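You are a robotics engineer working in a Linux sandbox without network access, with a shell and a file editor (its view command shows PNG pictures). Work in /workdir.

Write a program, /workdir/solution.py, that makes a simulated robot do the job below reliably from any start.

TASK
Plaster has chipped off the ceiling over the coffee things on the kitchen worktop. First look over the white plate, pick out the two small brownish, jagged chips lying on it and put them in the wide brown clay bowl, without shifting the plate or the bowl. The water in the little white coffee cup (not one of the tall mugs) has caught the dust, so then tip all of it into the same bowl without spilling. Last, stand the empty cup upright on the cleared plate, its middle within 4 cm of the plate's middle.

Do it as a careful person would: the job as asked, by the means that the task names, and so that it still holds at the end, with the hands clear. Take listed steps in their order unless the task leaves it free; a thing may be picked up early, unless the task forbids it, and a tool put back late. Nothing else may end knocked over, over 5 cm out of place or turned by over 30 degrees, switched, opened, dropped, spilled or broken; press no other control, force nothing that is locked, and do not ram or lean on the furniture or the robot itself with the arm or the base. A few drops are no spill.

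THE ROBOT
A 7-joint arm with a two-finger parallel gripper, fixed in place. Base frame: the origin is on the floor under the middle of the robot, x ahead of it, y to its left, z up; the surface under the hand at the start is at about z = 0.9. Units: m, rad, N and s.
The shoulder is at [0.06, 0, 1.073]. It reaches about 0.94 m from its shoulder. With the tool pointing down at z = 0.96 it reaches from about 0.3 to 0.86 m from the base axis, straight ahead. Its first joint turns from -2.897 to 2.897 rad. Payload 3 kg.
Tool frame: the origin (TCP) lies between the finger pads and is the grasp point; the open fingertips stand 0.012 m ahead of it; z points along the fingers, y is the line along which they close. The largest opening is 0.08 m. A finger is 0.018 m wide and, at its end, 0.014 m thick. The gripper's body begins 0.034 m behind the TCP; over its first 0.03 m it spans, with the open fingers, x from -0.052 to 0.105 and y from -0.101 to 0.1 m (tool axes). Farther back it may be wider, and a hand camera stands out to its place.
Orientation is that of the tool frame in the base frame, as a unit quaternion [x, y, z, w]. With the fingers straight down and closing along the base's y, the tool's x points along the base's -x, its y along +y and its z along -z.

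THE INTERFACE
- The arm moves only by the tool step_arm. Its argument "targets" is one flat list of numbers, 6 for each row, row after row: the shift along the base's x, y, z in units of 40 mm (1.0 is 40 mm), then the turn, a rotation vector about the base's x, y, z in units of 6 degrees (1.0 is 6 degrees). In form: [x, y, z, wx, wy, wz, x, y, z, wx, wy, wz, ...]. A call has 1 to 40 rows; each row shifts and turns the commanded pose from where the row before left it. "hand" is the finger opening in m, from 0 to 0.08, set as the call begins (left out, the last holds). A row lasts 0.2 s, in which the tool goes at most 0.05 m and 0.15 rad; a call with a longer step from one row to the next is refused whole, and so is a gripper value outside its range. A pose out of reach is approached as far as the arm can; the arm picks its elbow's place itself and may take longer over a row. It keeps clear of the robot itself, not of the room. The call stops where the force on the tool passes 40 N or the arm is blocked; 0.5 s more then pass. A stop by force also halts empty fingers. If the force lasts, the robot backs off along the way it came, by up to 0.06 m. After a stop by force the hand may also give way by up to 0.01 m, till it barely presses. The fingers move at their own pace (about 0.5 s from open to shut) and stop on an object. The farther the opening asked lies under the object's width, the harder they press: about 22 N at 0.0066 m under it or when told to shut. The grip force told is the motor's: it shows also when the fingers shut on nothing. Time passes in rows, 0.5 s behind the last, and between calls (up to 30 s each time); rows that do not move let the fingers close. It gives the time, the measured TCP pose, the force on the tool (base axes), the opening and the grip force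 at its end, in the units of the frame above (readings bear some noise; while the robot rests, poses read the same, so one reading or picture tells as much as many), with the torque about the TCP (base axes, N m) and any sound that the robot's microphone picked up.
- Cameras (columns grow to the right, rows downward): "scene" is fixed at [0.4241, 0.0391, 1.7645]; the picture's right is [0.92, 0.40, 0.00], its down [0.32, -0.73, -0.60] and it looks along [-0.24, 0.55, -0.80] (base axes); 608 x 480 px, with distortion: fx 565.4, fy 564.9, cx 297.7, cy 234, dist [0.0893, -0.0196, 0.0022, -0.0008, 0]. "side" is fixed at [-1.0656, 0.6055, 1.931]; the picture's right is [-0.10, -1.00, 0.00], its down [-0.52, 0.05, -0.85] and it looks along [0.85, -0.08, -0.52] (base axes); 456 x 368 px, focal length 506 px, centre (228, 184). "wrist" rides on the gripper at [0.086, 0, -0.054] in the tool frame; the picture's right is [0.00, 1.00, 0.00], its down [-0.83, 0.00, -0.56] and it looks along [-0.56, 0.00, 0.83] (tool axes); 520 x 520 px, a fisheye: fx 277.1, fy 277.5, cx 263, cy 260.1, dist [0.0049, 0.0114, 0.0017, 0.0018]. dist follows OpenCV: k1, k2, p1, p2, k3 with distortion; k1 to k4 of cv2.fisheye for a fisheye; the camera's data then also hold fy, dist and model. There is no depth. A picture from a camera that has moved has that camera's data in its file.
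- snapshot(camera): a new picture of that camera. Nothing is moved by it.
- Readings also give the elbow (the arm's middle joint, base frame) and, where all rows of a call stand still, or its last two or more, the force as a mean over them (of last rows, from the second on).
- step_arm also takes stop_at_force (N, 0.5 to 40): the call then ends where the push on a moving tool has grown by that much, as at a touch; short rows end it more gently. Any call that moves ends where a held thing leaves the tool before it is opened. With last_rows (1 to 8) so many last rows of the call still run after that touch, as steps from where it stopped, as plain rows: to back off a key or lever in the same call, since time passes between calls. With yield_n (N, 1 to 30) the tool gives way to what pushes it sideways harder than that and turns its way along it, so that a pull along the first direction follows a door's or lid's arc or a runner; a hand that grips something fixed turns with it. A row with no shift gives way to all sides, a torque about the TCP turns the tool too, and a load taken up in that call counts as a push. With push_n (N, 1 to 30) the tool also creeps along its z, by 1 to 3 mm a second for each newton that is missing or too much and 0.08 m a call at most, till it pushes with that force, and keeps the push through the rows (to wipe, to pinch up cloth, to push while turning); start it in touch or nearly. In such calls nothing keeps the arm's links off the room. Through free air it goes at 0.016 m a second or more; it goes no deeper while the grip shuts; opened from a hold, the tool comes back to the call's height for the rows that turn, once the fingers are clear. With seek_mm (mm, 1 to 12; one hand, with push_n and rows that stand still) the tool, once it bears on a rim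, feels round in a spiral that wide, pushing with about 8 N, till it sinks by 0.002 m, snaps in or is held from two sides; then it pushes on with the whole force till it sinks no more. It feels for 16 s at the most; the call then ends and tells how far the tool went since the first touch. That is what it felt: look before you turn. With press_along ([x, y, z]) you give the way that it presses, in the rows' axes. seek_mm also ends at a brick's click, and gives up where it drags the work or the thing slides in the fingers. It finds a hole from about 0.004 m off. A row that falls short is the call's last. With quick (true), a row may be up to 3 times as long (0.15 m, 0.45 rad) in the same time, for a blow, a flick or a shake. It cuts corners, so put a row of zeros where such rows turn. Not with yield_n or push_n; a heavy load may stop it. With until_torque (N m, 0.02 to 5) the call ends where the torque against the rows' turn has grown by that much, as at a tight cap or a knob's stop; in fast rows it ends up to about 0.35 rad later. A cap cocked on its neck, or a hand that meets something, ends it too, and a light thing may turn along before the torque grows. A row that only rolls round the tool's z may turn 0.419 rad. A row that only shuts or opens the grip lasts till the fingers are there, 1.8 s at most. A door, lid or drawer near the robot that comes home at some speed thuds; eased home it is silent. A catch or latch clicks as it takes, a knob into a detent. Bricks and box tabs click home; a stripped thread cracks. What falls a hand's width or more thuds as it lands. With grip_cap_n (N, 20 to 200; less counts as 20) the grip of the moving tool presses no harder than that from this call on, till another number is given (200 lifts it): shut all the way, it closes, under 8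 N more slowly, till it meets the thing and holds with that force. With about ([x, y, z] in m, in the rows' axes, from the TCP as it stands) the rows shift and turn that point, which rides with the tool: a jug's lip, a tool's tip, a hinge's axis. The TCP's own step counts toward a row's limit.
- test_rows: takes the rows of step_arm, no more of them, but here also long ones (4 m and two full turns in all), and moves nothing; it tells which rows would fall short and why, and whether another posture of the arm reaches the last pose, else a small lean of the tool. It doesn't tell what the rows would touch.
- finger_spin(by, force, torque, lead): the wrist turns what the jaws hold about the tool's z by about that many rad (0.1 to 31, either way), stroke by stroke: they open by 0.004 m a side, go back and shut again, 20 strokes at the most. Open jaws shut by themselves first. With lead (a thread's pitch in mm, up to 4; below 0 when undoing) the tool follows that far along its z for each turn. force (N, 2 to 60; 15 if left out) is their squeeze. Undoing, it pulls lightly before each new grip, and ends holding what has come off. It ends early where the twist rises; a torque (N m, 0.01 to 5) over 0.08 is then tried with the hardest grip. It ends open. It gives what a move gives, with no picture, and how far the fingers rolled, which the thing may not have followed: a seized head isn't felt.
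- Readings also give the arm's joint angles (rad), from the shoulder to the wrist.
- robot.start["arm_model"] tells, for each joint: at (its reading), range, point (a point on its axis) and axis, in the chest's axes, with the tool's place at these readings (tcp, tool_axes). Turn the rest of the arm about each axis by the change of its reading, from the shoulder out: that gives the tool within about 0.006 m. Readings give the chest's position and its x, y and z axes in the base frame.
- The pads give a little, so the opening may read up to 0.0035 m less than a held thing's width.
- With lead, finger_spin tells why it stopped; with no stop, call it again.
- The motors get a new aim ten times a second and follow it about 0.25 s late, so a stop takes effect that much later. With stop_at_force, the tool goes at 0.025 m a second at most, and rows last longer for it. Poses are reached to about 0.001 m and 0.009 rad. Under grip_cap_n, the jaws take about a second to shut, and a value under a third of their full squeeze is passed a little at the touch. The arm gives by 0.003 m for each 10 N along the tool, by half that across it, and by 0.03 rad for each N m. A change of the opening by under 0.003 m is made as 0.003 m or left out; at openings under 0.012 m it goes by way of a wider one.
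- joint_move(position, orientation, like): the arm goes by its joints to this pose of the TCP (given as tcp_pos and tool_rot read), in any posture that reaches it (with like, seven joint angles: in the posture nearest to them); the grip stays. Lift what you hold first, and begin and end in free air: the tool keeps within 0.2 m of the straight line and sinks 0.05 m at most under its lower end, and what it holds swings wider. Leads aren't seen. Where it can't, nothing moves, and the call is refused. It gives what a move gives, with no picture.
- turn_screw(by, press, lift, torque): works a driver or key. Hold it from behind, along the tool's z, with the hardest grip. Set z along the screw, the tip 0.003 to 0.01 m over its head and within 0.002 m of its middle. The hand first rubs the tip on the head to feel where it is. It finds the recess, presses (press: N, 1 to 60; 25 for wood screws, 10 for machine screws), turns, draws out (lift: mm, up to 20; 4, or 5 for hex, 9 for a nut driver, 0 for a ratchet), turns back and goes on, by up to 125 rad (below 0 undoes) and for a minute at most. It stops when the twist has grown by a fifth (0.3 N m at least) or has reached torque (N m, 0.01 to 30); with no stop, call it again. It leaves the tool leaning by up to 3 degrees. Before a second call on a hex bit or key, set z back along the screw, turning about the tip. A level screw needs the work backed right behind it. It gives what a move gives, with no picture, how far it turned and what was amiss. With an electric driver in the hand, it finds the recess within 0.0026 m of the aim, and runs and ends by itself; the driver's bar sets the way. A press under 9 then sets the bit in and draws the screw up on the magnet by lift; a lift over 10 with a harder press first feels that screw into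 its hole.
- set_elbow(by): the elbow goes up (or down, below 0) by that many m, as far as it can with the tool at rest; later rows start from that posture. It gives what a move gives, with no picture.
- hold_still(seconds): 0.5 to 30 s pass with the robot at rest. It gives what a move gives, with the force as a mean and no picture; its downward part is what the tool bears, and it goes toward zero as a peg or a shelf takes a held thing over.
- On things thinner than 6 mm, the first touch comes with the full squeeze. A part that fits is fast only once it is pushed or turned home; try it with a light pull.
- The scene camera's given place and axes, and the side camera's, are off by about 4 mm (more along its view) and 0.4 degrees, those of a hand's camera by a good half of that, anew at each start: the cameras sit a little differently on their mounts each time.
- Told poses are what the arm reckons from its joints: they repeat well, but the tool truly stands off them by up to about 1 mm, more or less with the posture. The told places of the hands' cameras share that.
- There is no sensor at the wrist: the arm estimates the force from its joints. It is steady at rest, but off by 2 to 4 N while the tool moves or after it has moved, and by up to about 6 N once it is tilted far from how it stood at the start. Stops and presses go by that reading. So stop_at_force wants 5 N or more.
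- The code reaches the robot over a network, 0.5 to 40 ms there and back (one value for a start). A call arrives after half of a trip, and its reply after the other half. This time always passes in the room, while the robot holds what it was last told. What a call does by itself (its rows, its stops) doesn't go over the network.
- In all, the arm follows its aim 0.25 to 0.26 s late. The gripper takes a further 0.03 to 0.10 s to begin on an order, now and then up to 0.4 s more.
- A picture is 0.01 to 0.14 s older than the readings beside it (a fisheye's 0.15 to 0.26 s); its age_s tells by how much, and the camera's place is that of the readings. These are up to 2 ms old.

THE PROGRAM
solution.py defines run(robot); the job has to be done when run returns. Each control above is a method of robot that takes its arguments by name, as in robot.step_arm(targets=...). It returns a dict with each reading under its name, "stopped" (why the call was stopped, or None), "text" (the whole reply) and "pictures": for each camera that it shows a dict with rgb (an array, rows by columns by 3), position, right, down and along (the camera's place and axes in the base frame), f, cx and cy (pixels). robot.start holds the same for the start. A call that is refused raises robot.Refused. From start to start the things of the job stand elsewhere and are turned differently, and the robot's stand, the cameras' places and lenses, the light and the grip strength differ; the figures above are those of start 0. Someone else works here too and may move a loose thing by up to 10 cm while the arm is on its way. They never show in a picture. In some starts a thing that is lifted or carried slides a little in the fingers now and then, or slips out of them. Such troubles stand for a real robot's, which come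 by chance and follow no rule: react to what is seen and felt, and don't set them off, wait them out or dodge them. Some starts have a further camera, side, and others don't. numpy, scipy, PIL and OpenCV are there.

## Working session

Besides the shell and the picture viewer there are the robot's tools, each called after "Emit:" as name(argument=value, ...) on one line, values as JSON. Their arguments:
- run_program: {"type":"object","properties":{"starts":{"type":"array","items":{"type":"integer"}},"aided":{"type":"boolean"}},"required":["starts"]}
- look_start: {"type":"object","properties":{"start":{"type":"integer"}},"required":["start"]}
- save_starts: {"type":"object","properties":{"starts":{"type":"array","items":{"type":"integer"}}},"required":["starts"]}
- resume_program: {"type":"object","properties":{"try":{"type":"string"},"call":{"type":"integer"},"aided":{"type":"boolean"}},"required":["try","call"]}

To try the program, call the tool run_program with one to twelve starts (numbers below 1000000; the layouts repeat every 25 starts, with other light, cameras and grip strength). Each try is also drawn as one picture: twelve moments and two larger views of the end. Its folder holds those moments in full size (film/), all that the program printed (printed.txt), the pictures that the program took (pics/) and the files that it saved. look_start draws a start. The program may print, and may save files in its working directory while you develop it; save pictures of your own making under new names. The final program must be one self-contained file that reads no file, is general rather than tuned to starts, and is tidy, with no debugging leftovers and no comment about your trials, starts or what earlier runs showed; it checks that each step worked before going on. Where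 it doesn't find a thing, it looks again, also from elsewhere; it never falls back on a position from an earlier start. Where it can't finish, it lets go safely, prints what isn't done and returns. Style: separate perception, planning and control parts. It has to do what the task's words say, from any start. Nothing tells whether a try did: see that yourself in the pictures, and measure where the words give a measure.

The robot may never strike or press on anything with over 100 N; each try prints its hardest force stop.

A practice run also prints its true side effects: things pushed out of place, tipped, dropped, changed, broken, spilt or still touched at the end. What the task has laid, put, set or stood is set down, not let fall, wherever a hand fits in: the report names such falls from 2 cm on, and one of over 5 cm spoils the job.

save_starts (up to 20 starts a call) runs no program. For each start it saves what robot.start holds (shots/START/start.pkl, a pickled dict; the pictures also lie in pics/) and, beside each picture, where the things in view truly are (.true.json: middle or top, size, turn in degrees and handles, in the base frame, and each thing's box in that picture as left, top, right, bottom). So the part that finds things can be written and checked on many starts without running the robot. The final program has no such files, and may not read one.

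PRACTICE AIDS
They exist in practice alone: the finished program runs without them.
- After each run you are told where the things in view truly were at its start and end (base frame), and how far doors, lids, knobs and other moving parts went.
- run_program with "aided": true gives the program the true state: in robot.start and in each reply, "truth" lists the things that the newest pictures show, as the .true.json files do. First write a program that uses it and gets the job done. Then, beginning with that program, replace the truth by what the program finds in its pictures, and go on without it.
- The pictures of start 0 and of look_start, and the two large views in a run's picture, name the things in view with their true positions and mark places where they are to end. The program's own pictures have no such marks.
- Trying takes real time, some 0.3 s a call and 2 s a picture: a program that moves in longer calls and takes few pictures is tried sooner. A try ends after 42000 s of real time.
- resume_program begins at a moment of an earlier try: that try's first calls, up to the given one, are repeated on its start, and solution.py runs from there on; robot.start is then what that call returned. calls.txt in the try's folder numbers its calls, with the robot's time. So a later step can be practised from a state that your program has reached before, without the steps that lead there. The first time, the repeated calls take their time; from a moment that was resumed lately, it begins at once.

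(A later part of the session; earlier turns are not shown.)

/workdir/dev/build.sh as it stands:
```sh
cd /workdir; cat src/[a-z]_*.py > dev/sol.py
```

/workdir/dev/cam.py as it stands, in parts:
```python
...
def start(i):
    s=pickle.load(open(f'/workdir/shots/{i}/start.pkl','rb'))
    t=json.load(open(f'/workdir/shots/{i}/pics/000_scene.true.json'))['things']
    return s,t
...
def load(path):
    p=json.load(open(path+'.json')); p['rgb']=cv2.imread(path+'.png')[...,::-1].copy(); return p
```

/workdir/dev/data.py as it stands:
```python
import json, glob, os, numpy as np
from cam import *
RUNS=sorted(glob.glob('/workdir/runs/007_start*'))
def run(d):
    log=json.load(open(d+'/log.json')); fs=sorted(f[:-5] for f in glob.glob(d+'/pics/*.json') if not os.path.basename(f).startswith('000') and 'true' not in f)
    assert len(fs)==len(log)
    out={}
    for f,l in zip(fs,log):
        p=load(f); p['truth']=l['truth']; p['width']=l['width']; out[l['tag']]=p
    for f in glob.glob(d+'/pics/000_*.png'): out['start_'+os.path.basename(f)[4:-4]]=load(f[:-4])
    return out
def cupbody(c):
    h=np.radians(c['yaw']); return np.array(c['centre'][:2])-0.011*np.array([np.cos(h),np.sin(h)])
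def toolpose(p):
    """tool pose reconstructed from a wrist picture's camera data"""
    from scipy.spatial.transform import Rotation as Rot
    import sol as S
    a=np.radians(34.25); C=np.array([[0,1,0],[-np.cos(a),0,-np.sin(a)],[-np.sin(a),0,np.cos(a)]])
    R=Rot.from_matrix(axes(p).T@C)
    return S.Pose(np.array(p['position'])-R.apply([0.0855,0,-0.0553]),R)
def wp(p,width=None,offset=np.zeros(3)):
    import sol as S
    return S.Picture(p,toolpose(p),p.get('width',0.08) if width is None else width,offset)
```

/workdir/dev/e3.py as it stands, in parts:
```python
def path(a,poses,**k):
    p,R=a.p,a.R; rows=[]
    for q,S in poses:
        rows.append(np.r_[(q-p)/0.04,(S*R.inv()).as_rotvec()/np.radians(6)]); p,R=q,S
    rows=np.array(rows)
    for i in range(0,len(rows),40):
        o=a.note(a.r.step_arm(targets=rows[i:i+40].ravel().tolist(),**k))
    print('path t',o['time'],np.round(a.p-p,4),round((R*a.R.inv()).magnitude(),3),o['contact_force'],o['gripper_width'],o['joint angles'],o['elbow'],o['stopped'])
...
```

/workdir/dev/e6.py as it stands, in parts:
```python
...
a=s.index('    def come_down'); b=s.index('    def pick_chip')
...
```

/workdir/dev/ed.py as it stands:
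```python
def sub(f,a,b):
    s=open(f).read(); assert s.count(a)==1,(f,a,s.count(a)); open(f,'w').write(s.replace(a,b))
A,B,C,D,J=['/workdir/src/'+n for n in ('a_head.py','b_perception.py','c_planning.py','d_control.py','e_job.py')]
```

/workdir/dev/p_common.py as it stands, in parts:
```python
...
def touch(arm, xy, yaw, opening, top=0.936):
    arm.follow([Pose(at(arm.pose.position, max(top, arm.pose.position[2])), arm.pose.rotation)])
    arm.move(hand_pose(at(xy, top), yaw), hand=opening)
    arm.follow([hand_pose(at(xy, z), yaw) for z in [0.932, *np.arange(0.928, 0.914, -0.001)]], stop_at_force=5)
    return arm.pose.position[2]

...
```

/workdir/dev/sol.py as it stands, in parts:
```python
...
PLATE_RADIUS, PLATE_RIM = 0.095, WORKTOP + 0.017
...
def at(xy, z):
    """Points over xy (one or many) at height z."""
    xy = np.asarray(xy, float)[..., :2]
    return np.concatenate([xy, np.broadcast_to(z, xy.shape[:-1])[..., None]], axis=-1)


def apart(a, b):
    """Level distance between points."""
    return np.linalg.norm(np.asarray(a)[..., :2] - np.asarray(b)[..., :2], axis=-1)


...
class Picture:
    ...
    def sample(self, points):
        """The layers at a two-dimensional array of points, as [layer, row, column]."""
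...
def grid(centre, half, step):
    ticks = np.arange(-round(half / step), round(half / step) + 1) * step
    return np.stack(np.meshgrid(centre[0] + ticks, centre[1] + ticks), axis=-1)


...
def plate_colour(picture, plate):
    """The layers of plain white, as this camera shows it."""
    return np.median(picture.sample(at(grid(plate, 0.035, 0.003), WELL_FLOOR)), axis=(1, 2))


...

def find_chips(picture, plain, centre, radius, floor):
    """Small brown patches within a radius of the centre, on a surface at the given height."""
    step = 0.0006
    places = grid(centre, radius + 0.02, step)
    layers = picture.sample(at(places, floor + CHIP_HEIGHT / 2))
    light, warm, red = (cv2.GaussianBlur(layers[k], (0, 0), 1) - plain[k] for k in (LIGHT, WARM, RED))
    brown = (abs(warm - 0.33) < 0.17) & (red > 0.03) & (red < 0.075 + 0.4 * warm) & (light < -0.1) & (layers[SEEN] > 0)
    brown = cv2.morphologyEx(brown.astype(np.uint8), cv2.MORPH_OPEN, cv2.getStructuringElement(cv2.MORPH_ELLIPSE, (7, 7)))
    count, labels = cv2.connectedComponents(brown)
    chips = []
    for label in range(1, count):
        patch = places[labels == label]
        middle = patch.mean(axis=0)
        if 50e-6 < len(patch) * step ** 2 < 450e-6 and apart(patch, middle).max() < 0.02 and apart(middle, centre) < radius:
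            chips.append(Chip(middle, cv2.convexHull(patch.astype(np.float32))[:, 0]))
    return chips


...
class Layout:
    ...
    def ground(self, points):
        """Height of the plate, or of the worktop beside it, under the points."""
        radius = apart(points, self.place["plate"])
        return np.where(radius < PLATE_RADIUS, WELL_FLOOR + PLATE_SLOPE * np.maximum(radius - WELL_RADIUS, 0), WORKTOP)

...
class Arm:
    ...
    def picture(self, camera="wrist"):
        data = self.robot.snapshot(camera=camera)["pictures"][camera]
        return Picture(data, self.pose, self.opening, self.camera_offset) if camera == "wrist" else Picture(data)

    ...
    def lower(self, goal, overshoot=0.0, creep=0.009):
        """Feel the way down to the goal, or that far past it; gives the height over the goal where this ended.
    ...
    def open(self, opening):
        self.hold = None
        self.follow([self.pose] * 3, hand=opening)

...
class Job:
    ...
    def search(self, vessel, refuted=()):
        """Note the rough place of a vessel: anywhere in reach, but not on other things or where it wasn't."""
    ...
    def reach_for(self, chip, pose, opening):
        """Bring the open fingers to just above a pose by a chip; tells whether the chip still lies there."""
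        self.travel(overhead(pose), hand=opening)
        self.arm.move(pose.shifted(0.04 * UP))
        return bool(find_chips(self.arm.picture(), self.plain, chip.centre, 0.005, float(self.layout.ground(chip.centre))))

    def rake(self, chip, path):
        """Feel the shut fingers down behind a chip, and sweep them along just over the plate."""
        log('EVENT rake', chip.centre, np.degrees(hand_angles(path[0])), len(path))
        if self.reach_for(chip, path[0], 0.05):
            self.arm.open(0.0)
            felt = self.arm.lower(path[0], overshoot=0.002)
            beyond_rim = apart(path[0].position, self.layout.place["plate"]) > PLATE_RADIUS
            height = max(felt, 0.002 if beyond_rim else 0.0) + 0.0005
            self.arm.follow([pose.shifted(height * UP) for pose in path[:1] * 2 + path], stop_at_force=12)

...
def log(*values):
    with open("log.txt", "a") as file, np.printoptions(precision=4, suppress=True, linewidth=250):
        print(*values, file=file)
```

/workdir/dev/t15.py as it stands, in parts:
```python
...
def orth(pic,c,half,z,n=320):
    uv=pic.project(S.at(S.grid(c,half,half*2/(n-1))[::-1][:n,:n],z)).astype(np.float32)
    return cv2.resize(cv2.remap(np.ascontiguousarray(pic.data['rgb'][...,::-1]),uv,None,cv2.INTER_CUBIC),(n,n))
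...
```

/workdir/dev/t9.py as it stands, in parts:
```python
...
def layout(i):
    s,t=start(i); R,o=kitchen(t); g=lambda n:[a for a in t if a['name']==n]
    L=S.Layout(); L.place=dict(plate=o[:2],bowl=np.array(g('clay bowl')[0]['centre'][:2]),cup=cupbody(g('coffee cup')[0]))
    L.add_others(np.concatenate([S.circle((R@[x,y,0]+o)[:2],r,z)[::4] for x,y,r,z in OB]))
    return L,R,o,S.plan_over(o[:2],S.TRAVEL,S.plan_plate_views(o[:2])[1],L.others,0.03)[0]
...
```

View /workdir/runs/066_start610/pics/052_wrist.png

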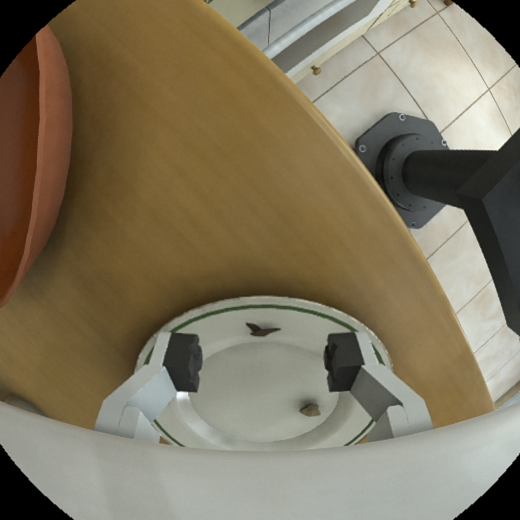

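```bash
cd /workdir/dev; cat > t26.py <<'E'
from t15 import *
d='../runs/066_start610'
L=open(d+'/log.txt').read(); off=np.array(re.search(r'offset \[(.*?)\]',L).group(1).split(),float)
plate=np.array([0.2607,0.5304])
top=wp(load(d+'/pics/049_wrist'),0.02,off); plain=S.plate_colour(top,plate)
print([(c.centre,c.width) for c in S.find_chips(top,plain,plate,0.095,S.WELL_FLOOR)])
ims=[orth(top,np.array([0.3142,0.4825]),0.03,0.916)]
for n in ('052','060'):
    p=wp(load(d+'/pics/%s_wrist'%n),0.05,off)
    print(n,p.position)
    for fl in (0.908,0.9126,0.915):
        print(fl,[(c.centre,c.width) for c in S.find_chips(p,plain,np.array([0.3142,0.4825]),0.02,fl)])
    ims.append(orth(p,np.array([0.3142,0.4825]),0.03,0.916))
    places=S.grid(np.array([0.3142,0.4825]),0.008,0.002); l=p.sample(S.at(places,0.916))
    for k in range(3): print(np.round(l[k]-plain[k],2))
cv2.imwrite('../v/a.png',np.hstack(ims))
E
python t26.py | head -50
```

```text
[(array([0.3140393 , 0.48209183]), np.float64(0.008469176407040369)), (array([0.23359002, 0.50886404]), np.float64(0.01198331654960999))]
052 [0.38012605 0.42172168 1.04713345]
0.908 [(array([0.31317324, 0.48558028]), np.float64(0.006234754286960242))]
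0.9126 []
0.915 []
[[-0.13 -0.38 -0.75 -0.27 -0.25 -0.19 -0.12 -0.11 -0.11]
 [-0.12 -0.2  -1.05 -0.73 -0.41 -0.32 -0.19 -0.12 -0.12]
 [-0.11 -0.14 -0.64 -1.15 -0.69 -0.46 -0.31 -0.18 -0.12]
 [-0.1  -0.13 -0.34 -1.17 -1.13 -0.6  -0.47 -0.25 -0.15]
 [-0.13 -0.12 -0.28 -1.15 -1.16 -1.37 -1.43 -1.16 -0.46]
 [-0.18 -0.14 -0.17 -0.74 -1.14 -1.3  -1.52 -1.41 -1.29]
 [-0.2  -0.18 -0.13 -0.2  -0.77 -1.24 -0.75 -0.38 -0.33]
 [-0.17 -0.22 -0.18 -0.12 -0.16 -0.44 -0.29 -0.19 -0.15]
 [-0.18 -0.2  -0.23 -0.17 -0.11 -0.11 -0.14 -0.15 -0.12]]
[[ 0.02  0.05  0.1   0.03  0.02  0.02  0.02  0.02  0.02]
 [ 0.01  0.03  0.22  0.1   0.03  0.02  0.02  0.02  0.02]
 [ 0.01  0.02  0.13  0.28  0.08  0.02  0.02  0.02  0.02]
 [ 0.02  0.02  0.06  0.32  0.25  0.05  0.02  0.02  0.01]
 [ 0.02  0.02  0.04  0.32  0.33  0.29  0.26  0.19  0.06]
 [ 0.02  0.02  0.03  0.16  0.32  0.34  0.32  0.34  0.27]
 [ 0.    0.01  0.02  0.03  0.16  0.3   0.08  0.03  0.03]
 [ 0.   -0.    0.01  0.01  0.02  0.06  0.03  0.02  0.02]
 [ 0.01  0.    0.    0.01  0.01  0.    0.01  0.02  0.02]]
[[ 0.01  0.02  0.04  0.02  0.01  0.01  0.    0.    0.01]
 [-0.    0.01  0.09  0.05  0.01  0.01  0.    0.    0.01]
 [ 0.    0.01  0.06  0.13  0.04  0.01  0.    0.    0.01]
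 [ 0.    0.    0.02  0.14  0.11  0.02  0.02  0.01  0.  ]
 [ 0.    0.    0.02  0.14  0.15  0.13  0.12  0.08  0.03]
 [ 0.    0.01  0.    0.07  0.14  0.16  0.14  0.14  0.11]
 [-0.   -0.    0.    0.02  0.07  0.14  0.04  0.01  0.01]
 [-0.01 -0.01 -0.    0.    0.01  0.02  0.01  0.01  0.  ]
 [-0.01 -0.01 -0.01 -0.    0.   -0.   -0.   -0.    0.  ]]
060 [0.38092957 0.42231346 1.04613247]
0.908 [(array([0.31346 , 0.485636]), np.float64(0.00616859922332641))]
0.9126 []
0.915 []
[[-0.08 -0.27 -0.69 -0.2  -0.19 -0.13 -0.07 -0.05 -0.06]
 [-0.06 -0.13 -0.92 -0.65 -0.36 -0.25 -0.14 -0.07 -0.05]
 [-0.02 -0.06 -0.55 -1.09 -0.58 -0.35 -0.25 -0.13 -0.08]
 [-0.02 -0.05 -0.24 -1.1  -1.04 -0.52 -0.42 -0.26 -0.12]
 [-0.06 -0.05 -0.16 -1.08 -1.09 -1.3  -1.4  -1.03 -0.4 ]
 [-0.11 -0.07 -0.09 -0.72 -1.07 -1.19 -1.44 -1.33 -1.27]
 [-0.13 -0.12 -0.07 -0.14 -0.64 -1.16 -0.75 -0.3  -0.23]
 [-0.12 -0.15 -0.13 -0.07 -0.11 -0.4  -0.2  -0.12 -0.08]
 [-0.11 -0.14 -0.16 -0.13 -0.06 -0.07 -0.08 -0.09 -0.07]]
[[ 0.03  0.04  0.11  0.02  0.02  0.01  0.02  0.02  0.02]
 [ 0.02  0.03  0.21  0.1   0.01  0.01  0.02  0.01  0.02]
 [ 0.01  0.02  0.11  0.28  0.07  0.01  0.01  0.01  0.02]
 [ 0.01  0.01  0.05  0.32  0.23  0.04  0.01  0.01  0.02]
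 [ 0.01  0.01  0.04  0.31  0.33  0.3   0.24  0.17  0.05]
```

```bash
cd /workdir/dev; cat > e1.py <<'E'
from ed import *
sub(B,'def find_chips(picture, plain, centre, radius, floor):','def find_chips(picture, plain, centre, radius, floor, least_area=50e-6):')
sub(B,'        if 50e-6 < len(patch) * step ** 2 < 450e-6 and apart(patch, middle).max() < 0.02 and apart(middle, centre) < radius:\n',
'''        sized = least_area < len(patch) * step ** 2 < 450e-6 and apart(patch, middle).max() < 0.02
        if sized and apart(middle, centre) < radius:
''')
sub(J,'''        """Bring the open fingers to just above a pose by a chip; tells whether the chip still lies there."""
''','''        """Bring the open fingers to just above a pose by a chip; tells whether the chip still lies there.

        From so low down a chip may show as a mere sliver.
        """
''')
sub(J,'''        return bool(find_chips(self.arm.picture(), self.plain, chip.centre, 0.005, float(self.layout.ground(chip.centre))))
''','''        floor = float(self.layout.ground(chip.centre))
        log('again', [(c.centre - chip.centre) * 1000 for c in find_chips(self.arm.picture(), self.plain, chip.centre, 0.02, floor, 15e-6)])
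        return bool(find_chips(self.arm.picture(), self.plain, chip.centre, 0.006, floor, least_area=15e-6))
''')
E
python e1.py; cd ..
sed -i '/log(.again/d' src/e_job.py
sh dev/build.sh
cat > dev/p20.py <<'E'

_run = run
def run(robot):
    robot.start['pictures'].setdefault('scene', None)
    _run(robot)
E
cat dev/sol.py dev/p20.py > solution.py; python -c "import ast;ast.parse(open('solution.py').read())"
```

```text
(no output)
```

Emit:
resume_program(try="066_start610", call=46, aided=true)

```text
start 610: the program ran to its end; ended at 350 s after 162 calls; force stops 1, the hardest at 40 N; side effects: none; picture: runs/067_start610/film.png
truly, at the start (base frame, m): plaster flake middle [0.229, 0.511, 0.91], turned 0.0 degrees; clay bowl middle [0.526, 0.535, 0.931], turned -148.0 degrees; plaster flake middle [0.29, 0.55, 0.91], turned 1.0 degrees; coffee cup middle [0.067, 0.649, 0.926], turned -120.0 degrees; side plate middle [0.26, 0.53, 0.908], turned 0.0 degrees; cleaning cloth middle [-0.09, 0.579, 0.905], its own corners [[-0.134, 0.525, 0.903], [-0.129, 0.523, 0.905], [-0.127, 0.524, 0.906], [-0.132, 0.527, 0.909]], 27% lying open
truly, at the end (base frame, m): clay bowl middle [0.526, 0.535, 0.931], turned -148.0 degrees; coffee cup middle [0.229, 0.559, 0.934], turned -167.0 degrees; side plate middle [0.237, 0.559, 0.908], turned -3.0 degrees
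truly, parts that move: programme dial turns from 0 (shut) to 300 (open) degrees: 0 at the start, 0 to 0 on the way, 0 at the end; spin speed dial turns from 0 (shut) to 120 (open) degrees: 60 at the start, 60 to 60 on the way, 60 at the end; oven timer dial turns from 0 (shut) to 270 (open) degrees: -0 at the start, -0 to -0 on the way, -0 at the end; half load button slides from 0 (shut) to 4 (open) mm: -0 at the start, -0 to -0 on the way, -0 at the end; washer start button slides from 0 (shut) to 4 (open) mm: -0 at the start, -0 to -0 on the way, -0 at the end
```

```bash
cd /workdir; sed 's/ q \[.*\] el \[[^]]*\]//' runs/067_start610/log.txt | cut -c1-200 | sed -n 14,110p
```

```text
measure plate 0.83 [0.2599 0.5298] 0.0947 1.0
offset [-0.0003  0.001  -0.0005]
measure plate 0.83 [0.2599 0.5298] 0.0947 1.0
  rows 3 [0.3007, 0.5168, 1.0396] err [ 0.  -0.1  0. ] F [-1.4, 0.6, 0.8] w 0.0796 0.1 
  rows 1 [0.3007, 0.5168, 1.0396] err [0. 0. 0.] F [-1.4, 0.7, 0.8] w 0.0 15.3 
quick True 1.2999999999999972
  rows 3 [0.3007, 0.5169, 1.0396] err [0.  0.1 0. ] F [-1.3, 0.5, 0.9] w 0.08 0.0 
  rows 11 [0.5543, 0.5277, 1.0302] err [-0.   0.1  0.2] F [-2.0, -1.6, 1.6] w 0.08 0.1 
measure bowl 0.47 [0.5254 0.5353] 0.0983 0.87
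  rows 11 [0.2898, 0.5327, 1.0303] err [-0.   0.6  0.3] F [-1.5, -1.8, 1.3] w 0.08 0.0 
measure plate 0.85 [0.2608 0.5312] 0.0952 1.0
in bowl 0 on plate [array([0.2326, 0.5095]), array([0.3164, 0.4828])]
chip [0.2326 0.5095] twist 130.29114210586064 angles [201.2881  -0.      -0.    ] open 0.02421252035605839 z 0.92 gap 0.03699999999999999
  rows 6 [0.2358, 0.5099, 1.0297] err [ 0.2 -0.  -0.3] F [-1.4, -1.1, 0.5] w 0.0238 0.0 
  rows 5 [0.2356, 0.5096, 0.9601] err [-0.  -0.3  0.1] F [-0.8, -1.6, 1.6] w 0.0238 0.0 
  rows 20 [0.2356, 0.5095, 0.9196] err [-0.  -0.4  3.6] F [-2.1, -1.9, 2.3] w 0.0238 0.1 stopped in row 20: the force on the tool changed by as much as was asked; the commanded pose now lies on the ro
touch -0.4
  rows 2 [0.2356, 0.5095, 0.9196] err [0. 0. 0.] F [-1.7, -2.0, 1.9] w 0.0198 0.0 
  rows 2 [0.2356, 0.5095, 0.9196] err [0. 0. 0.] F [-1.8, -2.0, 1.8] w 0.016 0.7 
  rows 2 [0.2356, 0.5095, 0.9196] err [0. 0. 0.] F [-1.9, -1.9, 1.7] w 0.0146 21.8 
  rows 5 [0.2357, 0.5097, 0.9397] err [0.1 0.2 0.1] F [0.3, -1.0, -1.4] w 0.0146 21.0 
  rows 7 [0.2355, 0.5102, 1.0055] err [-0.2  0.5 -0.5] F [-2.0, -2.4, -1.1] w 0.0146 21.6 
release [0.5254 0.5353 0.931 ] [208.9916  -0.      -0.    ]
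  rows 12 [0.5252, 0.5346, 1.0064] err [-0.2 -0.7  0.4] F [-3.3, -0.5, 1.0] w 0.0146 21.3 
measure bowl 0.4 [0.5248 0.5344] 0.0978 0.69
  rows 28 [0.5259, 0.535, 0.9313] err [ 0.5 -0.3  0.3] F [0.3, -1.6, 0.7] w 0.0146 21.4 
  rows 3 [0.5257, 0.5361, 0.9313] err [-0.2  1.1  0. ] F [0.4, -1.4, 1.2] w 0.0296 0.0 
  rows 9 [0.5255, 0.5355, 1.0295] err [-0.2 -0.6 -0.5] F [-2.0, -1.3, 0.6] w 0.0296 0.0 
  rows 3 [0.538, 0.5418, 1.0304] err [0.1 0.1 0.4] F [-0.9, 0.1, 1.3] w 0.0296 0.0 
measure bowl 0.49 [0.525  0.5344] 0.0979 0.83
  rows 11 [0.287, 0.5454, 1.03] err [ 0.  -0.5  0. ] F [-1.2, -1.0, 0.5] w 0.0296 0.0 
measure plate 0.87 [0.2603 0.5317] 0.0952 1.0
in bowl 1 on plate [array([0.2991, 0.4894])]
EVENT rake [0.2991 0.4894] [312.4807 -14.3239  -0.    ] 15
  rows 23 [0.3147, 0.4733, 1.0296] err [ 0.4  0.5 -0.4] F [-1.3, -0.9, 0.2] w 0.0497 0.1 
  rows 5 [0.3139, 0.4722, 0.9674] err [-0.4 -0.6  0.1] F [-2.1, -2.6, 1.0] w 0.0497 0.1 
  rows 3 [0.3139, 0.4722, 0.9674] err [0. 0. 0.] F [-2.0, -2.5, 1.1] w 0.0 16.7 
  rows 18 [0.3145, 0.4734, 0.9266] err [0.2 0.6 1.3] F [-1.9, -2.5, 5.6] w 0.0 16.3 
  rows 17 [0.2859, 0.5037, 0.9217] err [-0.  -0.1 -0.7] F [-1.7, -2.8, 1.5] w 0.0 15.9 
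  rows 10 [0.2865, 0.5029, 1.0296] err [ 0.6 -0.8 -0.4] F [-0.2, -3.7, 0.4] w 0.0 16.3 
  rows 10 [0.5136, 0.5456, 1.0299] err [-1.   0.4 -0.1] F [-1.4, -0.6, -0.6] w 0.0 16.2 
measure bowl 0.45 [0.5264 0.534 ] 0.0986 0.77
  rows 12 [0.2399, 0.5527, 1.0301] err [ 0.5 -0.5  0.1] F [-1.3, -1.8, -0.5] w 0.0 15.9 
measure plate 0.86 [0.2513 0.543 ] 0.0949 1.0
in bowl 1 on plate [array([0.2758, 0.5159])]
EVENT rake [0.2758 0.5159] [312.0714 -14.3239  -0.    ] 8
  rows 5 [0.2906, 0.5001, 1.0301] err [0.4 0.1 0.1] F [-2.0, -0.8, 0.2] w 0.0499 0.1 
  rows 5 [0.2895, 0.5006, 0.9611] err [-0.7  0.6 -0.8] F [-1.3, -2.3, 0.4] w 0.0499 0.1 
  rows 3 [0.2895, 0.5005, 0.9612] err [ 0.  -0.1  0.1] F [-1.1, -2.2, 0.6] w 0.0 16.7 
  rows 18 [0.2906, 0.4998, 0.9213] err [ 0.4 -0.2  1.4] F [-1.8, -2.5, 3.5] w 0.0 17.8 
  rows 10 [0.2903, 0.4998, 0.9214] err [ 14.2 -15.8  -1. ] F [-1.3, -2.1, 0.8] w 0.0 0.1 stopped in row 3: the force on the tool passed its limit at 40 N (the readings are from after the stop); the co
  rows 10 [0.291, 0.4996, 1.0308] err [ 0.7 -0.2  0.8] F [-1.7, -0.1, 0.1] w 0.0 0.0 
  rows 10 [0.5154, 0.5446, 1.0292] err [-0.6 -0.2 -0.8] F [-2.2, -2.5, 0.6] w 0.0 0.1 
measure bowl 0.44 [0.5266 0.5337] 0.0981 0.81
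  rows 12 [0.2298, 0.5642, 1.0304] err [-0.1  0.2  0.4] F [-1.5, 0.0, 0.2] w 0.0 0.0 
measure plate 0.86 [0.2508 0.5428] 0.0949 1.0
in bowl 1 on plate [array([0.275 , 0.5157])]
EVENT rake [0.275  0.5157] [311.7789 -14.3239  -0.    ] 8
  rows 5 [0.2894, 0.4996, 1.0305] err [ 0.1 -0.   0.5] F [-2.0, -0.3, 0.6] w 0.0499 0.0 
  rows 5 [0.2893, 0.4999, 0.9616] err [-0.   0.3 -0.3] F [-1.8, -1.5, 1.8] w 0.0499 0.1 
  rows 3 [0.2893, 0.4999, 0.9617] err [0.  0.  0.1] F [-1.7, -1.6, 1.8] w 0.0 17.5 
  rows 18 [0.2897, 0.4991, 0.9215] err [ 0.4 -0.5  1.6] F [-1.3, -2.4, 3.9] w 0.0 17.3 
  rows 10 [0.2758, 0.5144, 0.9213] err [ 0.4 -0.9 -1.1] F [-0.9, -4.5, 4.6] w 0.0 17.3 
  rows 10 [0.2751, 0.515, 1.0295] err [-0.7  0.6 -0.5] F [-2.5, -1.5, 1.1] w 0.0 17.1 
  rows 11 [0.5161, 0.5443, 1.03] err [-0.2 -0.2  0. ] F [-2.3, -0.6, 0.5] w 0.0 17.5 
measure bowl 0.44 [0.5267 0.5337] 0.098 0.78
  rows 12 [0.2292, 0.5641, 1.0301] err [-0.2  0.4  0.1] F [0.0, -1.6, 1.2] w 0.0 17.5 
measure plate 0.83 [0.2385 0.558 ] 0.0951 1.0
in bowl 1 on plate [array([0.2623, 0.5304])]
EVENT rake [0.2623 0.5304] [310.746  -14.3239  -0.    ] 8
  rows 6 [0.2763, 0.5143, 1.0299] err [ 0.1  0.  -0.1] F [-2.9, -2.5, 0.9] w 0.0498 0.0 
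  rows 5 [0.2767, 0.5141, 0.9615] err [ 0.5 -0.2 -0.4] F [-2.2, -1.3, 2.3] w 0.0498 0.0 
  rows 3 [0.2767, 0.5141, 0.9616] err [0.  0.  0.1] F [-2.0, -1.3, 2.3] w 0.0 16.9 
  rows 18 [0.2757, 0.515, 0.9213] err [-0.5  0.7  1.4] F [-0.9, -2.7, 3.0] w 0.0 17.3 
  rows 10 [0.2628, 0.5299, 0.9217] err [ 0.3 -0.3 -0.7] F [-1.1, -3.6, 1.5] w 0.0 17.3 
  rows 10 [0.2623, 0.5298, 1.0296] err [-0.5 -0.1 -0.4] F [-1.2, -2.7, -1.0] w 0.0 17.4 
  rows 11 [0.517, 0.5451, 1.0304] err [-0.3 -0.3  0.4] F [-1.1, -1.7, 0.7] w 0.0 17.3 
measure bowl 0.45 [0.5269 0.5337] 0.0979 0.8
  rows 12 [0.2203, 0.5815, 1.0298] err [-0.  -0.4 -0.2] F [0.0, -1.4, 0.1] w 0.0 17.4 
measure plate 0.86 [0.2381 0.5587] 0.0949 1.0
in bowl 1 on plate [array([0.2528, 0.5426])]
chip [0.2528 0.5426] twist 159.98232641484933 angles [230.4402  -0.      -0.    ] open 0.02605899626032092 z 0.92 gap 0.03699999999999999
  rows 18 [0.2529, 0.5434, 1.0298] err [ 0.3  0.7 -0.2] F [-2.4, 0.2, 0.3] w 0.026 0.0 
  rows 5 [0.2523, 0.5423, 0.9601] err [-0.3 -0.4  0.1] F [-1.4, -0.9, 1.8] w 0.026 0.1 
  rows 20 [0.2529, 0.5433, 0.9198] err [0.3 0.6 3.8] F [-1.7, -1.3, 1.4] w 0.026 0.1 stopped in row 20: the force on the tool changed by as much as was asked; the commanded pose now lies on the row's 
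touch -0.2
  rows 2 [0.2529, 0.5433, 0.9198] err [0. 0. 0.] F [-1.8, -1.2, 1.3] w 0.022 0.0 
  rows 2 [0.2529, 0.5433, 0.9198] err [0. 0. 0.] F [-1.7, -1.2, 1.2] w 0.019 0.1 
  rows 2 [0.2529, 0.5433, 0.9198] err [0. 0. 0.] F [-1.8, -1.2, 1.3] w 0.016 0.2 
  rows 2 [0.2529, 0.5434, 0.9199] err [0.  0.1 0.1] F [-2.1, -1.6, 2.9] w 0.0122 0.0 
  rows 5 [0.2527, 0.5429, 0.9393] err [-0.2 -0.5 -0.6] F [-2.2, -2.1, -0.7] w 0.0042 21.5 
  rows 7 [0.2524, 0.5431, 1.0064] err [-0.3  0.2  0.4] F [-2.4, -0.4, -0.1] w 0.0042 22.2 
release [0.5449 0.5157 0.931 ] [226.7625  -0.      -0.    ]
  rows 12 [0.5456, 0.5151, 1.0059] err [ 0.7 -0.6 -0.1] F [-2.7, -1.1, 0.4] w 0.0042 22.2 
measure bowl 0.43 [0.5258 0.5344] 0.0971 0.77
  rows 28 [0.5442, 0.516, 0.9309] err [-0.7  0.3 -0.1] F [-1.5, -1.8, 2.4] w 0.0042 21.7 
  rows 3 [0.5442, 0.5161, 0.931] err [0.  0.1 0.1] F [-2.1, -1.5, 2.6] w 0.0302 0.1 
```

```bash
cd /workdir; cat > dev/t27.py <<'E'
import re,glob,numpy as np
pairs=[];touch={}
for f in sorted(glob.glob('runs/0[56]*/log.txt')):
    prev=None
    for l in open(f):
        m=re.match(r'  rows (\d+) \[.*?\] err \[(.*?)\]',l)
        if m:
            e=np.array(m.group(2).split(),float); st='stopped' in l
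            if prev is not None and not st and abs(e).max()<3 and int(m.group(1))>3: pairs.append((prev,e))
            prev=None if st or abs(e).max()>3 or int(m.group(1))<=3 else e
        m=re.match(r'touch (\S+)',l)
        if m and f.split('/')[1][:3]>='064': touch.setdefault(f.split('/')[1],[]).append(float(m.group(1)))
a=np.array(pairs); print(len(a),[round(np.corrcoef(a[:,0,k],a[:,1,k])[0,1],2) for k in range(3)], a[:,1].std(0))
for k,v in touch.items(): print(k,v)
E
python dev/t27.py
for d in runs/06[456]_start*; do echo $d; sed 's/ q \[.*\] el \[[^]]*\]//' $d/log.txt | grep -A5 "EVENT rake" | grep "w 0.0 " | grep -v "rows 3 " | awk '{$1=$1};1' | sed 's/\[0\.[0-9]*, 0\.[0-9]*, /[/; s/stopped in row.*/STOP/; s/w 0.0 [0-9.]*//' | paste - - | cut -c1-170; done
```

```text
1479 [np.float64(-0.44), np.float64(-0.4), np.float64(-0.39)] [0.37650731 0.3725819  0.41332403]
064_start600 [0.8]
064_start611 [0.1, 1.0, 0.0, 1.5, 0.1, 1.8, 0.4]
064_start624 [0.2]
065_start600 [1.2, 0.8, 1.2, 0.7, 0.8, 0.6, 0.9, 1.1, 0.5]
065_start611 [0.0, 0.4, 0.4, 0.5, 0.3, 0.5, 0.3, 0.2, 0.2, -0.0]
065_start624 [0.1, 0.3, 0.1, 0.0, 0.4, 0.0, 0.2, 0.1, 0.1]
066_start600 [0.6, 1.0, 0.7, 0.5, 0.5, 0.3]
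066_start605 [0.2, 0.8, 0.7, 0.8, 0.7, 0.7]
066_start610 [-0.5]
067_start610 [-0.4, -0.2]
runs/064_start600
rows 13 [1.0303] err [ 0.6 -0.3 0.3] F [-0.9, 0.6, 0.1] 	rows 5 [0.966] err [-0.3 0.1 -0.2] F [-0.4, 0.1, 0.1] 
rows 7 [1.0303] err [ 0. -0.1 0.3] F [-1.3, 0.5, 0.0] 	rows 6 [1.0304] err [-0.5 0.4 0.4] F [-0.3, -0.8, 0.1] 
rows 6 [1.0298] err [ 0.2 -0.3 -0.2] F [-0.6, -0.9, 0.7] 	rows 5 [0.9663] err [ 0.4 0.3 -0.1] F [-0.9, 0.7, 0.4] 
rows 7 [1.0301] err [-0.2 0.2 0.1] F [-1.0, 0.0, -0.5] 	rows 6 [1.0294] err [ 0. -0.5 -0.6] F [0.4, 0.3, -2.0] 
rows 6 [1.031] err [-0.2 0.2 1. ] F [-1.3, 1.2, 0.8] 	rows 5 [0.9658] err [ 0.5 0.2 -0.6] F [-1.2, 0.7, -0.6] 
rows 7 [1.03] err [0. 0.3 0. ] F [-1.8, -0.7, -0.7] 	rows 6 [1.0296] err [-0.3 -0.8 -0.4] F [0.4, -1.5, -0.6] 
rows 6 [1.0306] err [0.1 0.1 0.6] F [-0.5, -0.7, 0.8] 	rows 5 [0.9665] err [0.1 0.2 0.1] F [-0.8, -0.5, 0.4] 
rows 7 [1.0296] err [-0.5 -0.3 -0.4] F [-0.6, -0.1, 1.3] 	rows 6 [1.0304] err [0.8 0.4 0.4] F [-0.1, -1.3, -0.3] 
rows 6 [1.0293] err [ 0.1 -0.2 -0.7] F [-2.6, 0.0, 0.0] 	rows 5 [0.9665] err [-0.5 0.9 0.1] F [0.1, 0.5, 0.7] 
rows 7 [1.03] err [-0.2 -0.9 0. ] F [-1.2, 0.1, -0.2] 	rows 6 [1.0301] err [0.1 0.8 0.1] F [0.0, 0.2, -0.3] 
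rows 6 [1.0303] err [ 0.4 -0.3 0.3] F [-0.9, 0.7, 0.2] 	rows 5 [0.9661] err [-0.5 -0.2 -0.3] F [-1.3, 0.7, 0.6] 
runs/064_start611
rows 15 [1.0305] err [0.6 0. 0.5] F [0.7, 1.3, 1.5] 	rows 5 [0.9666] err [-0. 0.1 -0.1] F [-0.8, 2.3, 1.0] 
rows 20 [0.9277] err [ 0.2 -0.4 5. ] F [-1.0, 0.7, 0.4]  STOP	rows 16 [0.9235] err [ 0.2 -0.6 0.2] F [0.8, 3.2, 2.4] 
rows 19 [1.0298] err [-0.3 -0.2 -0.2] F [0.7, -0.1, -0.2] 	rows 5 [0.9672] err [ 0.2 0.3 -0.1] F [-2.4, 1.1, 0.4] 
rows 20 [0.9288] err [0.2 0.1 5.5] F [-0.5, 0.3, 1.2]  STOP	rows 17 [0.9236] err [-0.1 0. -0.2] F [-0.5, 1.5, -0.5] 
rows 30 [1.03] err [ 0.1 -0. 0. ] F [-0.8, 1.8, 0.7] 	rows 5 [0.9664] err [-0.5 0.4 0.3] F [-0.2, 1.6, 1.5] 
rows 7 [1.0296] err [ 0.1 -0.3 -0.4] F [0.4, 2.9, 0.3] 	rows 6 [1.03] err [ 0.3 -0.1 0. ] F [-0.4, 0.4, 1.3] 
rows 6 [1.0299] err [-0.4 0.3 -0.1] F [-0.1, 1.3, 1.5] 	rows 5 [0.966] err [ 0.2 -0.2 0.2] F [-0.1, 1.9, 1.2] 
rows 7 [1.03] err [-0.4 -0.1 0. ] F [0.4, 1.8, 2.0] 	rows 6 [1.0298] err [ 0.7 0.5 -0.2] F [-1.0, 0.3, -0.2] 
rows 6 [1.0307] err [-0.7 0. 0.7] F [0.9, 1.1, 0.7] 	rows 5 [0.9655] err [ 0.4 -0.4 -0.3] F [0.6, 3.5, 0.9] 
rows 7 [1.0299] err [-0.2 -0.1 -0.1] F [0.2, 0.7, 0.0] 	rows 6 [1.03] err [0.2 0.1 0. ] F [-0.2, 0.1, 1.0] 
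rows 6 [1.0299] err [ 0.2 0.1 -0.1] F [1.3, 1.6, 0.6] 	rows 5 [0.9657] err [ 0.1 0.4 -0.1] F [-2.1, 1.3, 0.2] 
rows 7 [1.0302] err [-0.6 0.2 0.2] F [-0.8, 1.4, 2.2] 	rows 6 [1.0301] err [-0. -0.3 0.1] F [1.0, 0.8, 0.9] 
rows 6 [1.03] err [-0.2 -0.2 0. ] F [0.0, 2.5, 0.3] 	rows 5 [0.9657] err [ 0.3 -0.1 -0.1] F [-0.3, 2.0, 1.9] 
rows 7 [1.0298] err [-0.6 0.7 -0.2] F [-0.6, 1.5, 2.2] 	rows 6 [1.0299] err [ 0.3 -0.2 -0.1] F [0.1, 0.2, 2.2] 
rows 6 [1.0303] err [0.5 0.3 0.3] F [0.1, 0.8, 1.4] 	rows 5 [0.9653] err [-0.2 -0.5 -0.5] F [0.6, 0.3, 0.7] 
runs/064_start624
rows 9 [1.0295] err [-0.4 -0.5 -0.5] F [-0.4, 1.1, -0.3] 	rows 5 [0.9678] err [ 0.4 -0.1 0.1] F [-0.1, 1.3, -1.1] 
rows 7 [1.0303] err [-0.2 -0.3 0.3] F [0.4, 0.3, -0.5] 	rows 6 [1.0303] err [0.2 0.9 0.3] F [-0.1, 0.7, -0.6] 
rows 6 [1.0302] err [-0.5 -0.3 0.2] F [1.1, 1.3, -1.7] 	rows 5 [0.9673] err [-0.5 -0.1 -0.4] F [-0.2, 1.1, -0.5] 
rows 7 [1.0301] err [0.7 0.2 0.1] F [-1.0, 1.4, -0.3] 	rows 6 [1.0305] err [-0.2 0. 0.5] F [-0.3, 0.0, 0.2] 
rows 6 [1.03] err [ 0.3 -0.3 0. ] F [-0.1, 1.0, -0.7] 	rows 5 [0.9668] err [-0.6 0.3 -0.9] F [-0.2, 0.8, -0.4] 
rows 7 [1.0299] err [ 0. 0.1 -0.1] F [-0.3, 0.5, 0.1] 	rows 6 [1.0302] err [0.6 0.2 0.2] F [0.1, 0.4, 0.0] 
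rows 6 [1.0299] err [ 0. -0.6 -0.1] F [0.9, 0.8, -0.4] 	rows 5 [0.9677] err [ 0. -0. 0.] F [-0.4, 1.8, -0.8] 
rows 7 [1.0297] err [-0.4 -0.3 -0.3] F [-0.8, 0.8, -0.4] 	rows 6 [1.0305] err [0. 0.3 0.5] F [-0.8, 1.8, 0.3] 
rows 6 [1.0298] err [ 0.3 0.1 -0.2] F [0.7, 1.0, -0.4] 	rows 5 [0.9679] err [-0.2 0.2 0.2] F [0.6, 1.3, -0.5] 
rows 7 [1.0304] err [-0.6 0.2 0.4] F [0.1, 1.2, 0.2] 	rows 6 [1.0295] err [ 1. -0.7 -0.5] F [-0.2, 1.8, 0.2] 
rows 6 [1.03] err [-0.1 0.4 0. ] F [-0.5, 1.5, -0.7] 	rows 5 [0.968] err [0. 0.1 0.3] F [-0.7, 0.1, 0.4] 
runs/065_start600
rows 20 [0.928] err [-0.6 0.2 5.5] F [-1.8, -0.6, 1.5]  STOP	rows 15 [0.9239] err [ 0.2 -0.4 0.1] F [0.0, 0.0, 0.2] 
rows 20 [0.9271] err [-0.3 0.2 5.9] F [0.5, -1.8, 0.8]  STOP	rows 14 [0.9234] err [ 1.3 -0.3 -0.9] F [0.9, 0.4, -0.8] 
rows 20 [0.9263] err [0. 0.3 5.4] F [-2.4, -0.3, 0.0]  STOP	rows 13 [0.9234] err [ 0.6 0.1 -0.3] F [-1.4, -1.0, -0.8] 
rows 20 [0.9311] err [ 0.2 -0.1 6. ] F [-1.1, -1.3, 2.6]  STOP	rows 16 [0.9235] err [-0.7 -0.6 -0.9] F [0.0, 0.1, -0.7] 
rows 20 [0.9256] err [-0.1 0.6 4.9] F [0.4, -0.3, 1.3]  STOP	rows 11 [0.9246] err [-0.2 -0.8 1.4] F [0.7, -1.3, 5.8] 
rows 20 [0.9266] err [ 0.4 -0.4 -0.2] F [-1.3, 0.4, 0.2] 	rows 22 [0.9226] err [-0.2 0.6 0.2] F [-1.0, 0.1, -0.6] 
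runs/065_start611
rows 20 [0.9266] err [ 0.3 -0.3 4.8] F [-0.2, -0.2, 3.4]  STOP	rows 14 [0.9236] err [-0.9 0.6 0.4] F [1.2, -0.2, 1.1] 
rows 20 [0.9265] err [ 0.3 -0.3 5.1] F [0.5, 1.4, 1.3]  STOP	rows 13 [0.9235] err [0.3 0.5 0.1] F [0.0, 1.8, 0.0] 
rows 20 [0.9252] err [-0.4 0.1 5.2] F [0.4, 0.4, 1.5]  STOP	rows 12 [0.9241] err [-0.6 -0. 0.6] F [1.1, 1.1, 3.4] 
rows 20 [0.9298] err [0.4 0.4 5.5] F [-1.1, 0.8, 1.8]  STOP	rows 18 [0.9243] err [-0.9 -0.9 0.4] F [0.7, 1.8, 2.8] 
rows 20 [0.9298] err [-0.2 -0.7 5.8] F [-0.2, 1.9, 1.9]  STOP	rows 15 [0.9254] err [0.8 0.7 1.2] F [1.6, -0.2, 6.2] 
runs/065_start624
rows 20 [0.9293] err [ 0.3 -0.3 5.4] F [-0.8, 1.4, 0.7]  STOP	rows 18 [0.9235] err [ 1.1 -0.1 -0.3] F [0.0, 0.9, -0.6] 
rows 20 [0.9269] err [0.6 0.3 5.3] F [-0.2, 1.0, -0.3]  STOP	rows 14 [0.9239] err [-0.5 0.6 0.2] F [-0.4, -0.9, 2.6] 
rows 20 [0.9272] err [-0. 0.2 4.9] F [-0.5, 1.9, 0.4]  STOP	rows 15 [0.9238] err [ 0.5 -0.5 0.5] F [-0.4, 0.9, 2.8] 
rows 20 [0.9275] err [ 0. -0.2 5.3] F [0.3, 1.7, 1.0]  STOP	rows 15 [0.9241] err [ 0.6 -0.8 0.4] F [-1.3, 0.9, 3.7] 
rows 20 [0.9238] err [-0.3 0. 4.5] F [-0.4, 1.3, 2.1]  STOP	rows 11 [0.9233] err [0.2 0. 0.4] F [0.3, 3.1, 4.3] 
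runs/066_start600
rows 18 [0.9289] err [0. 0.8 2.9] F [-0.3, -1.8, -0.2]  STOP	rows 18 [0.9242] err [-0. 0.2 1. ] F [-0.7, 0.9, 1.6] 
rows 18 [0.9308] err [-0.2 -0.4 2.7] F [0.0, 0.2, 0.8]  STOP	rows 20 [0.9244] err [-0.7 1.5 1.3] F [-0.5, 1.1, 3.9] 
rows 18 [0.9308] err [0.7 0.2 0.6] F [-0.7, 0.5, -1.1] 	rows 26 [0.9232] err [-0.7 -0.6 -1.2] F [-1.0, 0.6, -1.8] 
rows 18 [0.9314] err [-0.2 0. 1.2] F [-0.5, -1.8, 2.1] 	rows 22 [0.9241] err [ 0.5 -1.3 -1.4] F [0.1, 0.4, -0.5] 
runs/066_start605
rows 18 [0.929] err [0.2 0.6 2.8] F [0.3, -1.3, 0.1]  STOP	rows 19 [0.924] err [ 0.6 -0.1 0.8] F [2.4, 1.0, 1.7] 
rows 18 [0.9276] err [0.5 0.1 3. ] F [-0.1, -1.9, 0.9]  STOP	rows 17 [0.9235] err [0.3 0.1 0.1] F [0.7, -1.6, -0.5] 
rows 18 [0.9317] err [0.5 0.2 3.1] F [1.3, -2.2, 0.9]  STOP	rows 22 [0.9234] err [-0.1 0.3 -0. ] F [0.5, -2.7, -0.5] 
rows 18 [0.9306] err [0.3 0.5 0.5] F [0.4, -0.7, -1.3] 	rows 24 [0.9247] err [ 0.6 -0.8 0.3] F [2.3, -1.3, 1.7] 
runs/066_start610
```

```bash
cd /workdir/dev; cat > e1.py <<'E'
from ed import *
sub(J,'''            felt = self.arm.lower(path[0], overshoot=0.002)
            beyond_rim = apart(path[0].position, self.layout.place["plate"]) > PLATE_RADIUS
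            height = max(felt, 0.002 if beyond_rim else 0.0) + 0.0005
''','''            over_plate = apart(path[0].position, self.layout.place["plate"]) < PLATE_RADIUS
            height = max(self.arm.lower(path[0], overshoot=0.004 if over_plate else -0.0015), -0.0005) + 0.001
            log('sweep', over_plate, round(height * 1000, 1))
''')
E
python e1.py; cd ..
sh dev/build.sh; cat dev/sol.py dev/p19.py > solution.py; python -c "import ast;ast.parse(open('solution.py').read())"; cd dev; python t9.py 2>&1 | tail -30 | cut -c1-200
```

```text
0 y196 l0 tw120 o24.1 g34 sh3 k10 | y211 l0 tw140 o24.5 g6 sh0 k6
1 y17 l0 tw295 o24.0 g37 sh3 k10 | y202 l0 tw124 o24.2 g37 sh3 k10
2 y196 l0 tw125 o24.1 g37 sh3 k10 | y201 l0 tw134 o24.2 g37 sh3 k10
3 y196 l0 tw125 o24.1 g37 sh3 k10 | y201 l0 tw134 o24.2 g37 sh3 k10
4 y199 l0 tw130 o24.1 g12 sh3 k10 | y199 l0 tw134 o24.1 g34 sh3 k6
5 y196 l0 tw125 o24.1 g32 sh3 k10 | y201 l0 tw134 o24.2 g23 sh3 k10
6 y197 l0 tw115 o24.0 g12 sh3 k10 | y202 l0 tw124 o24.2 g37 sh3 k10
7 y196 l0 tw120 o24.1 g28 sh3 k10 | y201 l0 tw129 o24.2 g22 sh3 k4
8 y197 l0 tw125 o24.0 g37 sh3 k10 | y198 l0 tw129 o24.0 g29 sh3 k10
9 y197 l0 tw120 o24.0 g37 sh3 k10 | y197 l0 tw124 o24.0 g14 sh3 k10
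10 y196 l0 tw125 o24.1 g37 sh3 k10 | y201 l0 tw134 o24.2 g37 sh3 k10
11 y197 l0 tw125 o24.0 g22 sh3 k10 | y198 l0 tw129 o24.0 g37 sh3 k6
12 y196 l0 tw120 o24.1 g35 sh3 k10 | y201 l0 tw129 o24.2 g37 sh3 k10
13 y200 l0 tw125 o24.2 g37 sh3 k10 | y199 l0 tw129 o24.1 g37 sh3 k10
14 y196 l0 tw120 o24.1 g14 sh3 k10 | y201 l0 tw129 o24.2 g37 sh3 k10
15 y199 l0 tw120 o24.0 g12 sh3 k10 | y198 l0 tw124 o24.0 g37 sh3 k10
16 y197 l0 tw120 o24.0 g12 sh3 k10 | y197 l0 tw124 o24.0 g37 sh3 k10
17 y196 l0 tw115 o24.1 g30 sh3 k10 | y201 l0 tw124 o24.1 g37 sh3 k10
18 y196 l0 tw125 o24.1 g37 sh3 k10 | y201 l0 tw134 o24.2 g37 sh3 k6
19 y199 l0 tw130 o24.1 g33 sh3 k10 | y199 l0 tw134 o24.1 g37 sh3 k10
20 y20 l0 tw305 o24.2 g20 sh3 k10 | y199 l0 tw129 o24.1 g30 sh3 k10
21 y200 l0 tw125 o24.2 g37 sh3 k10 | y199 l0 tw129 o24.1 g37 sh3 k10
22 y197 l0 tw125 o24.0 g37 sh3 k10 | y198 l0 tw129 o24.0 g37 sh3 k10
23 y197 l0 tw120 o23.9 g37 sh3 k10 | y201 l0 tw129 o24.1 g37 sh3 k10
24 y19 l0 tw310 o24.1 g36 sh3 k10 | y200 l0 tw134 o24.1 g37 sh3 k10
```

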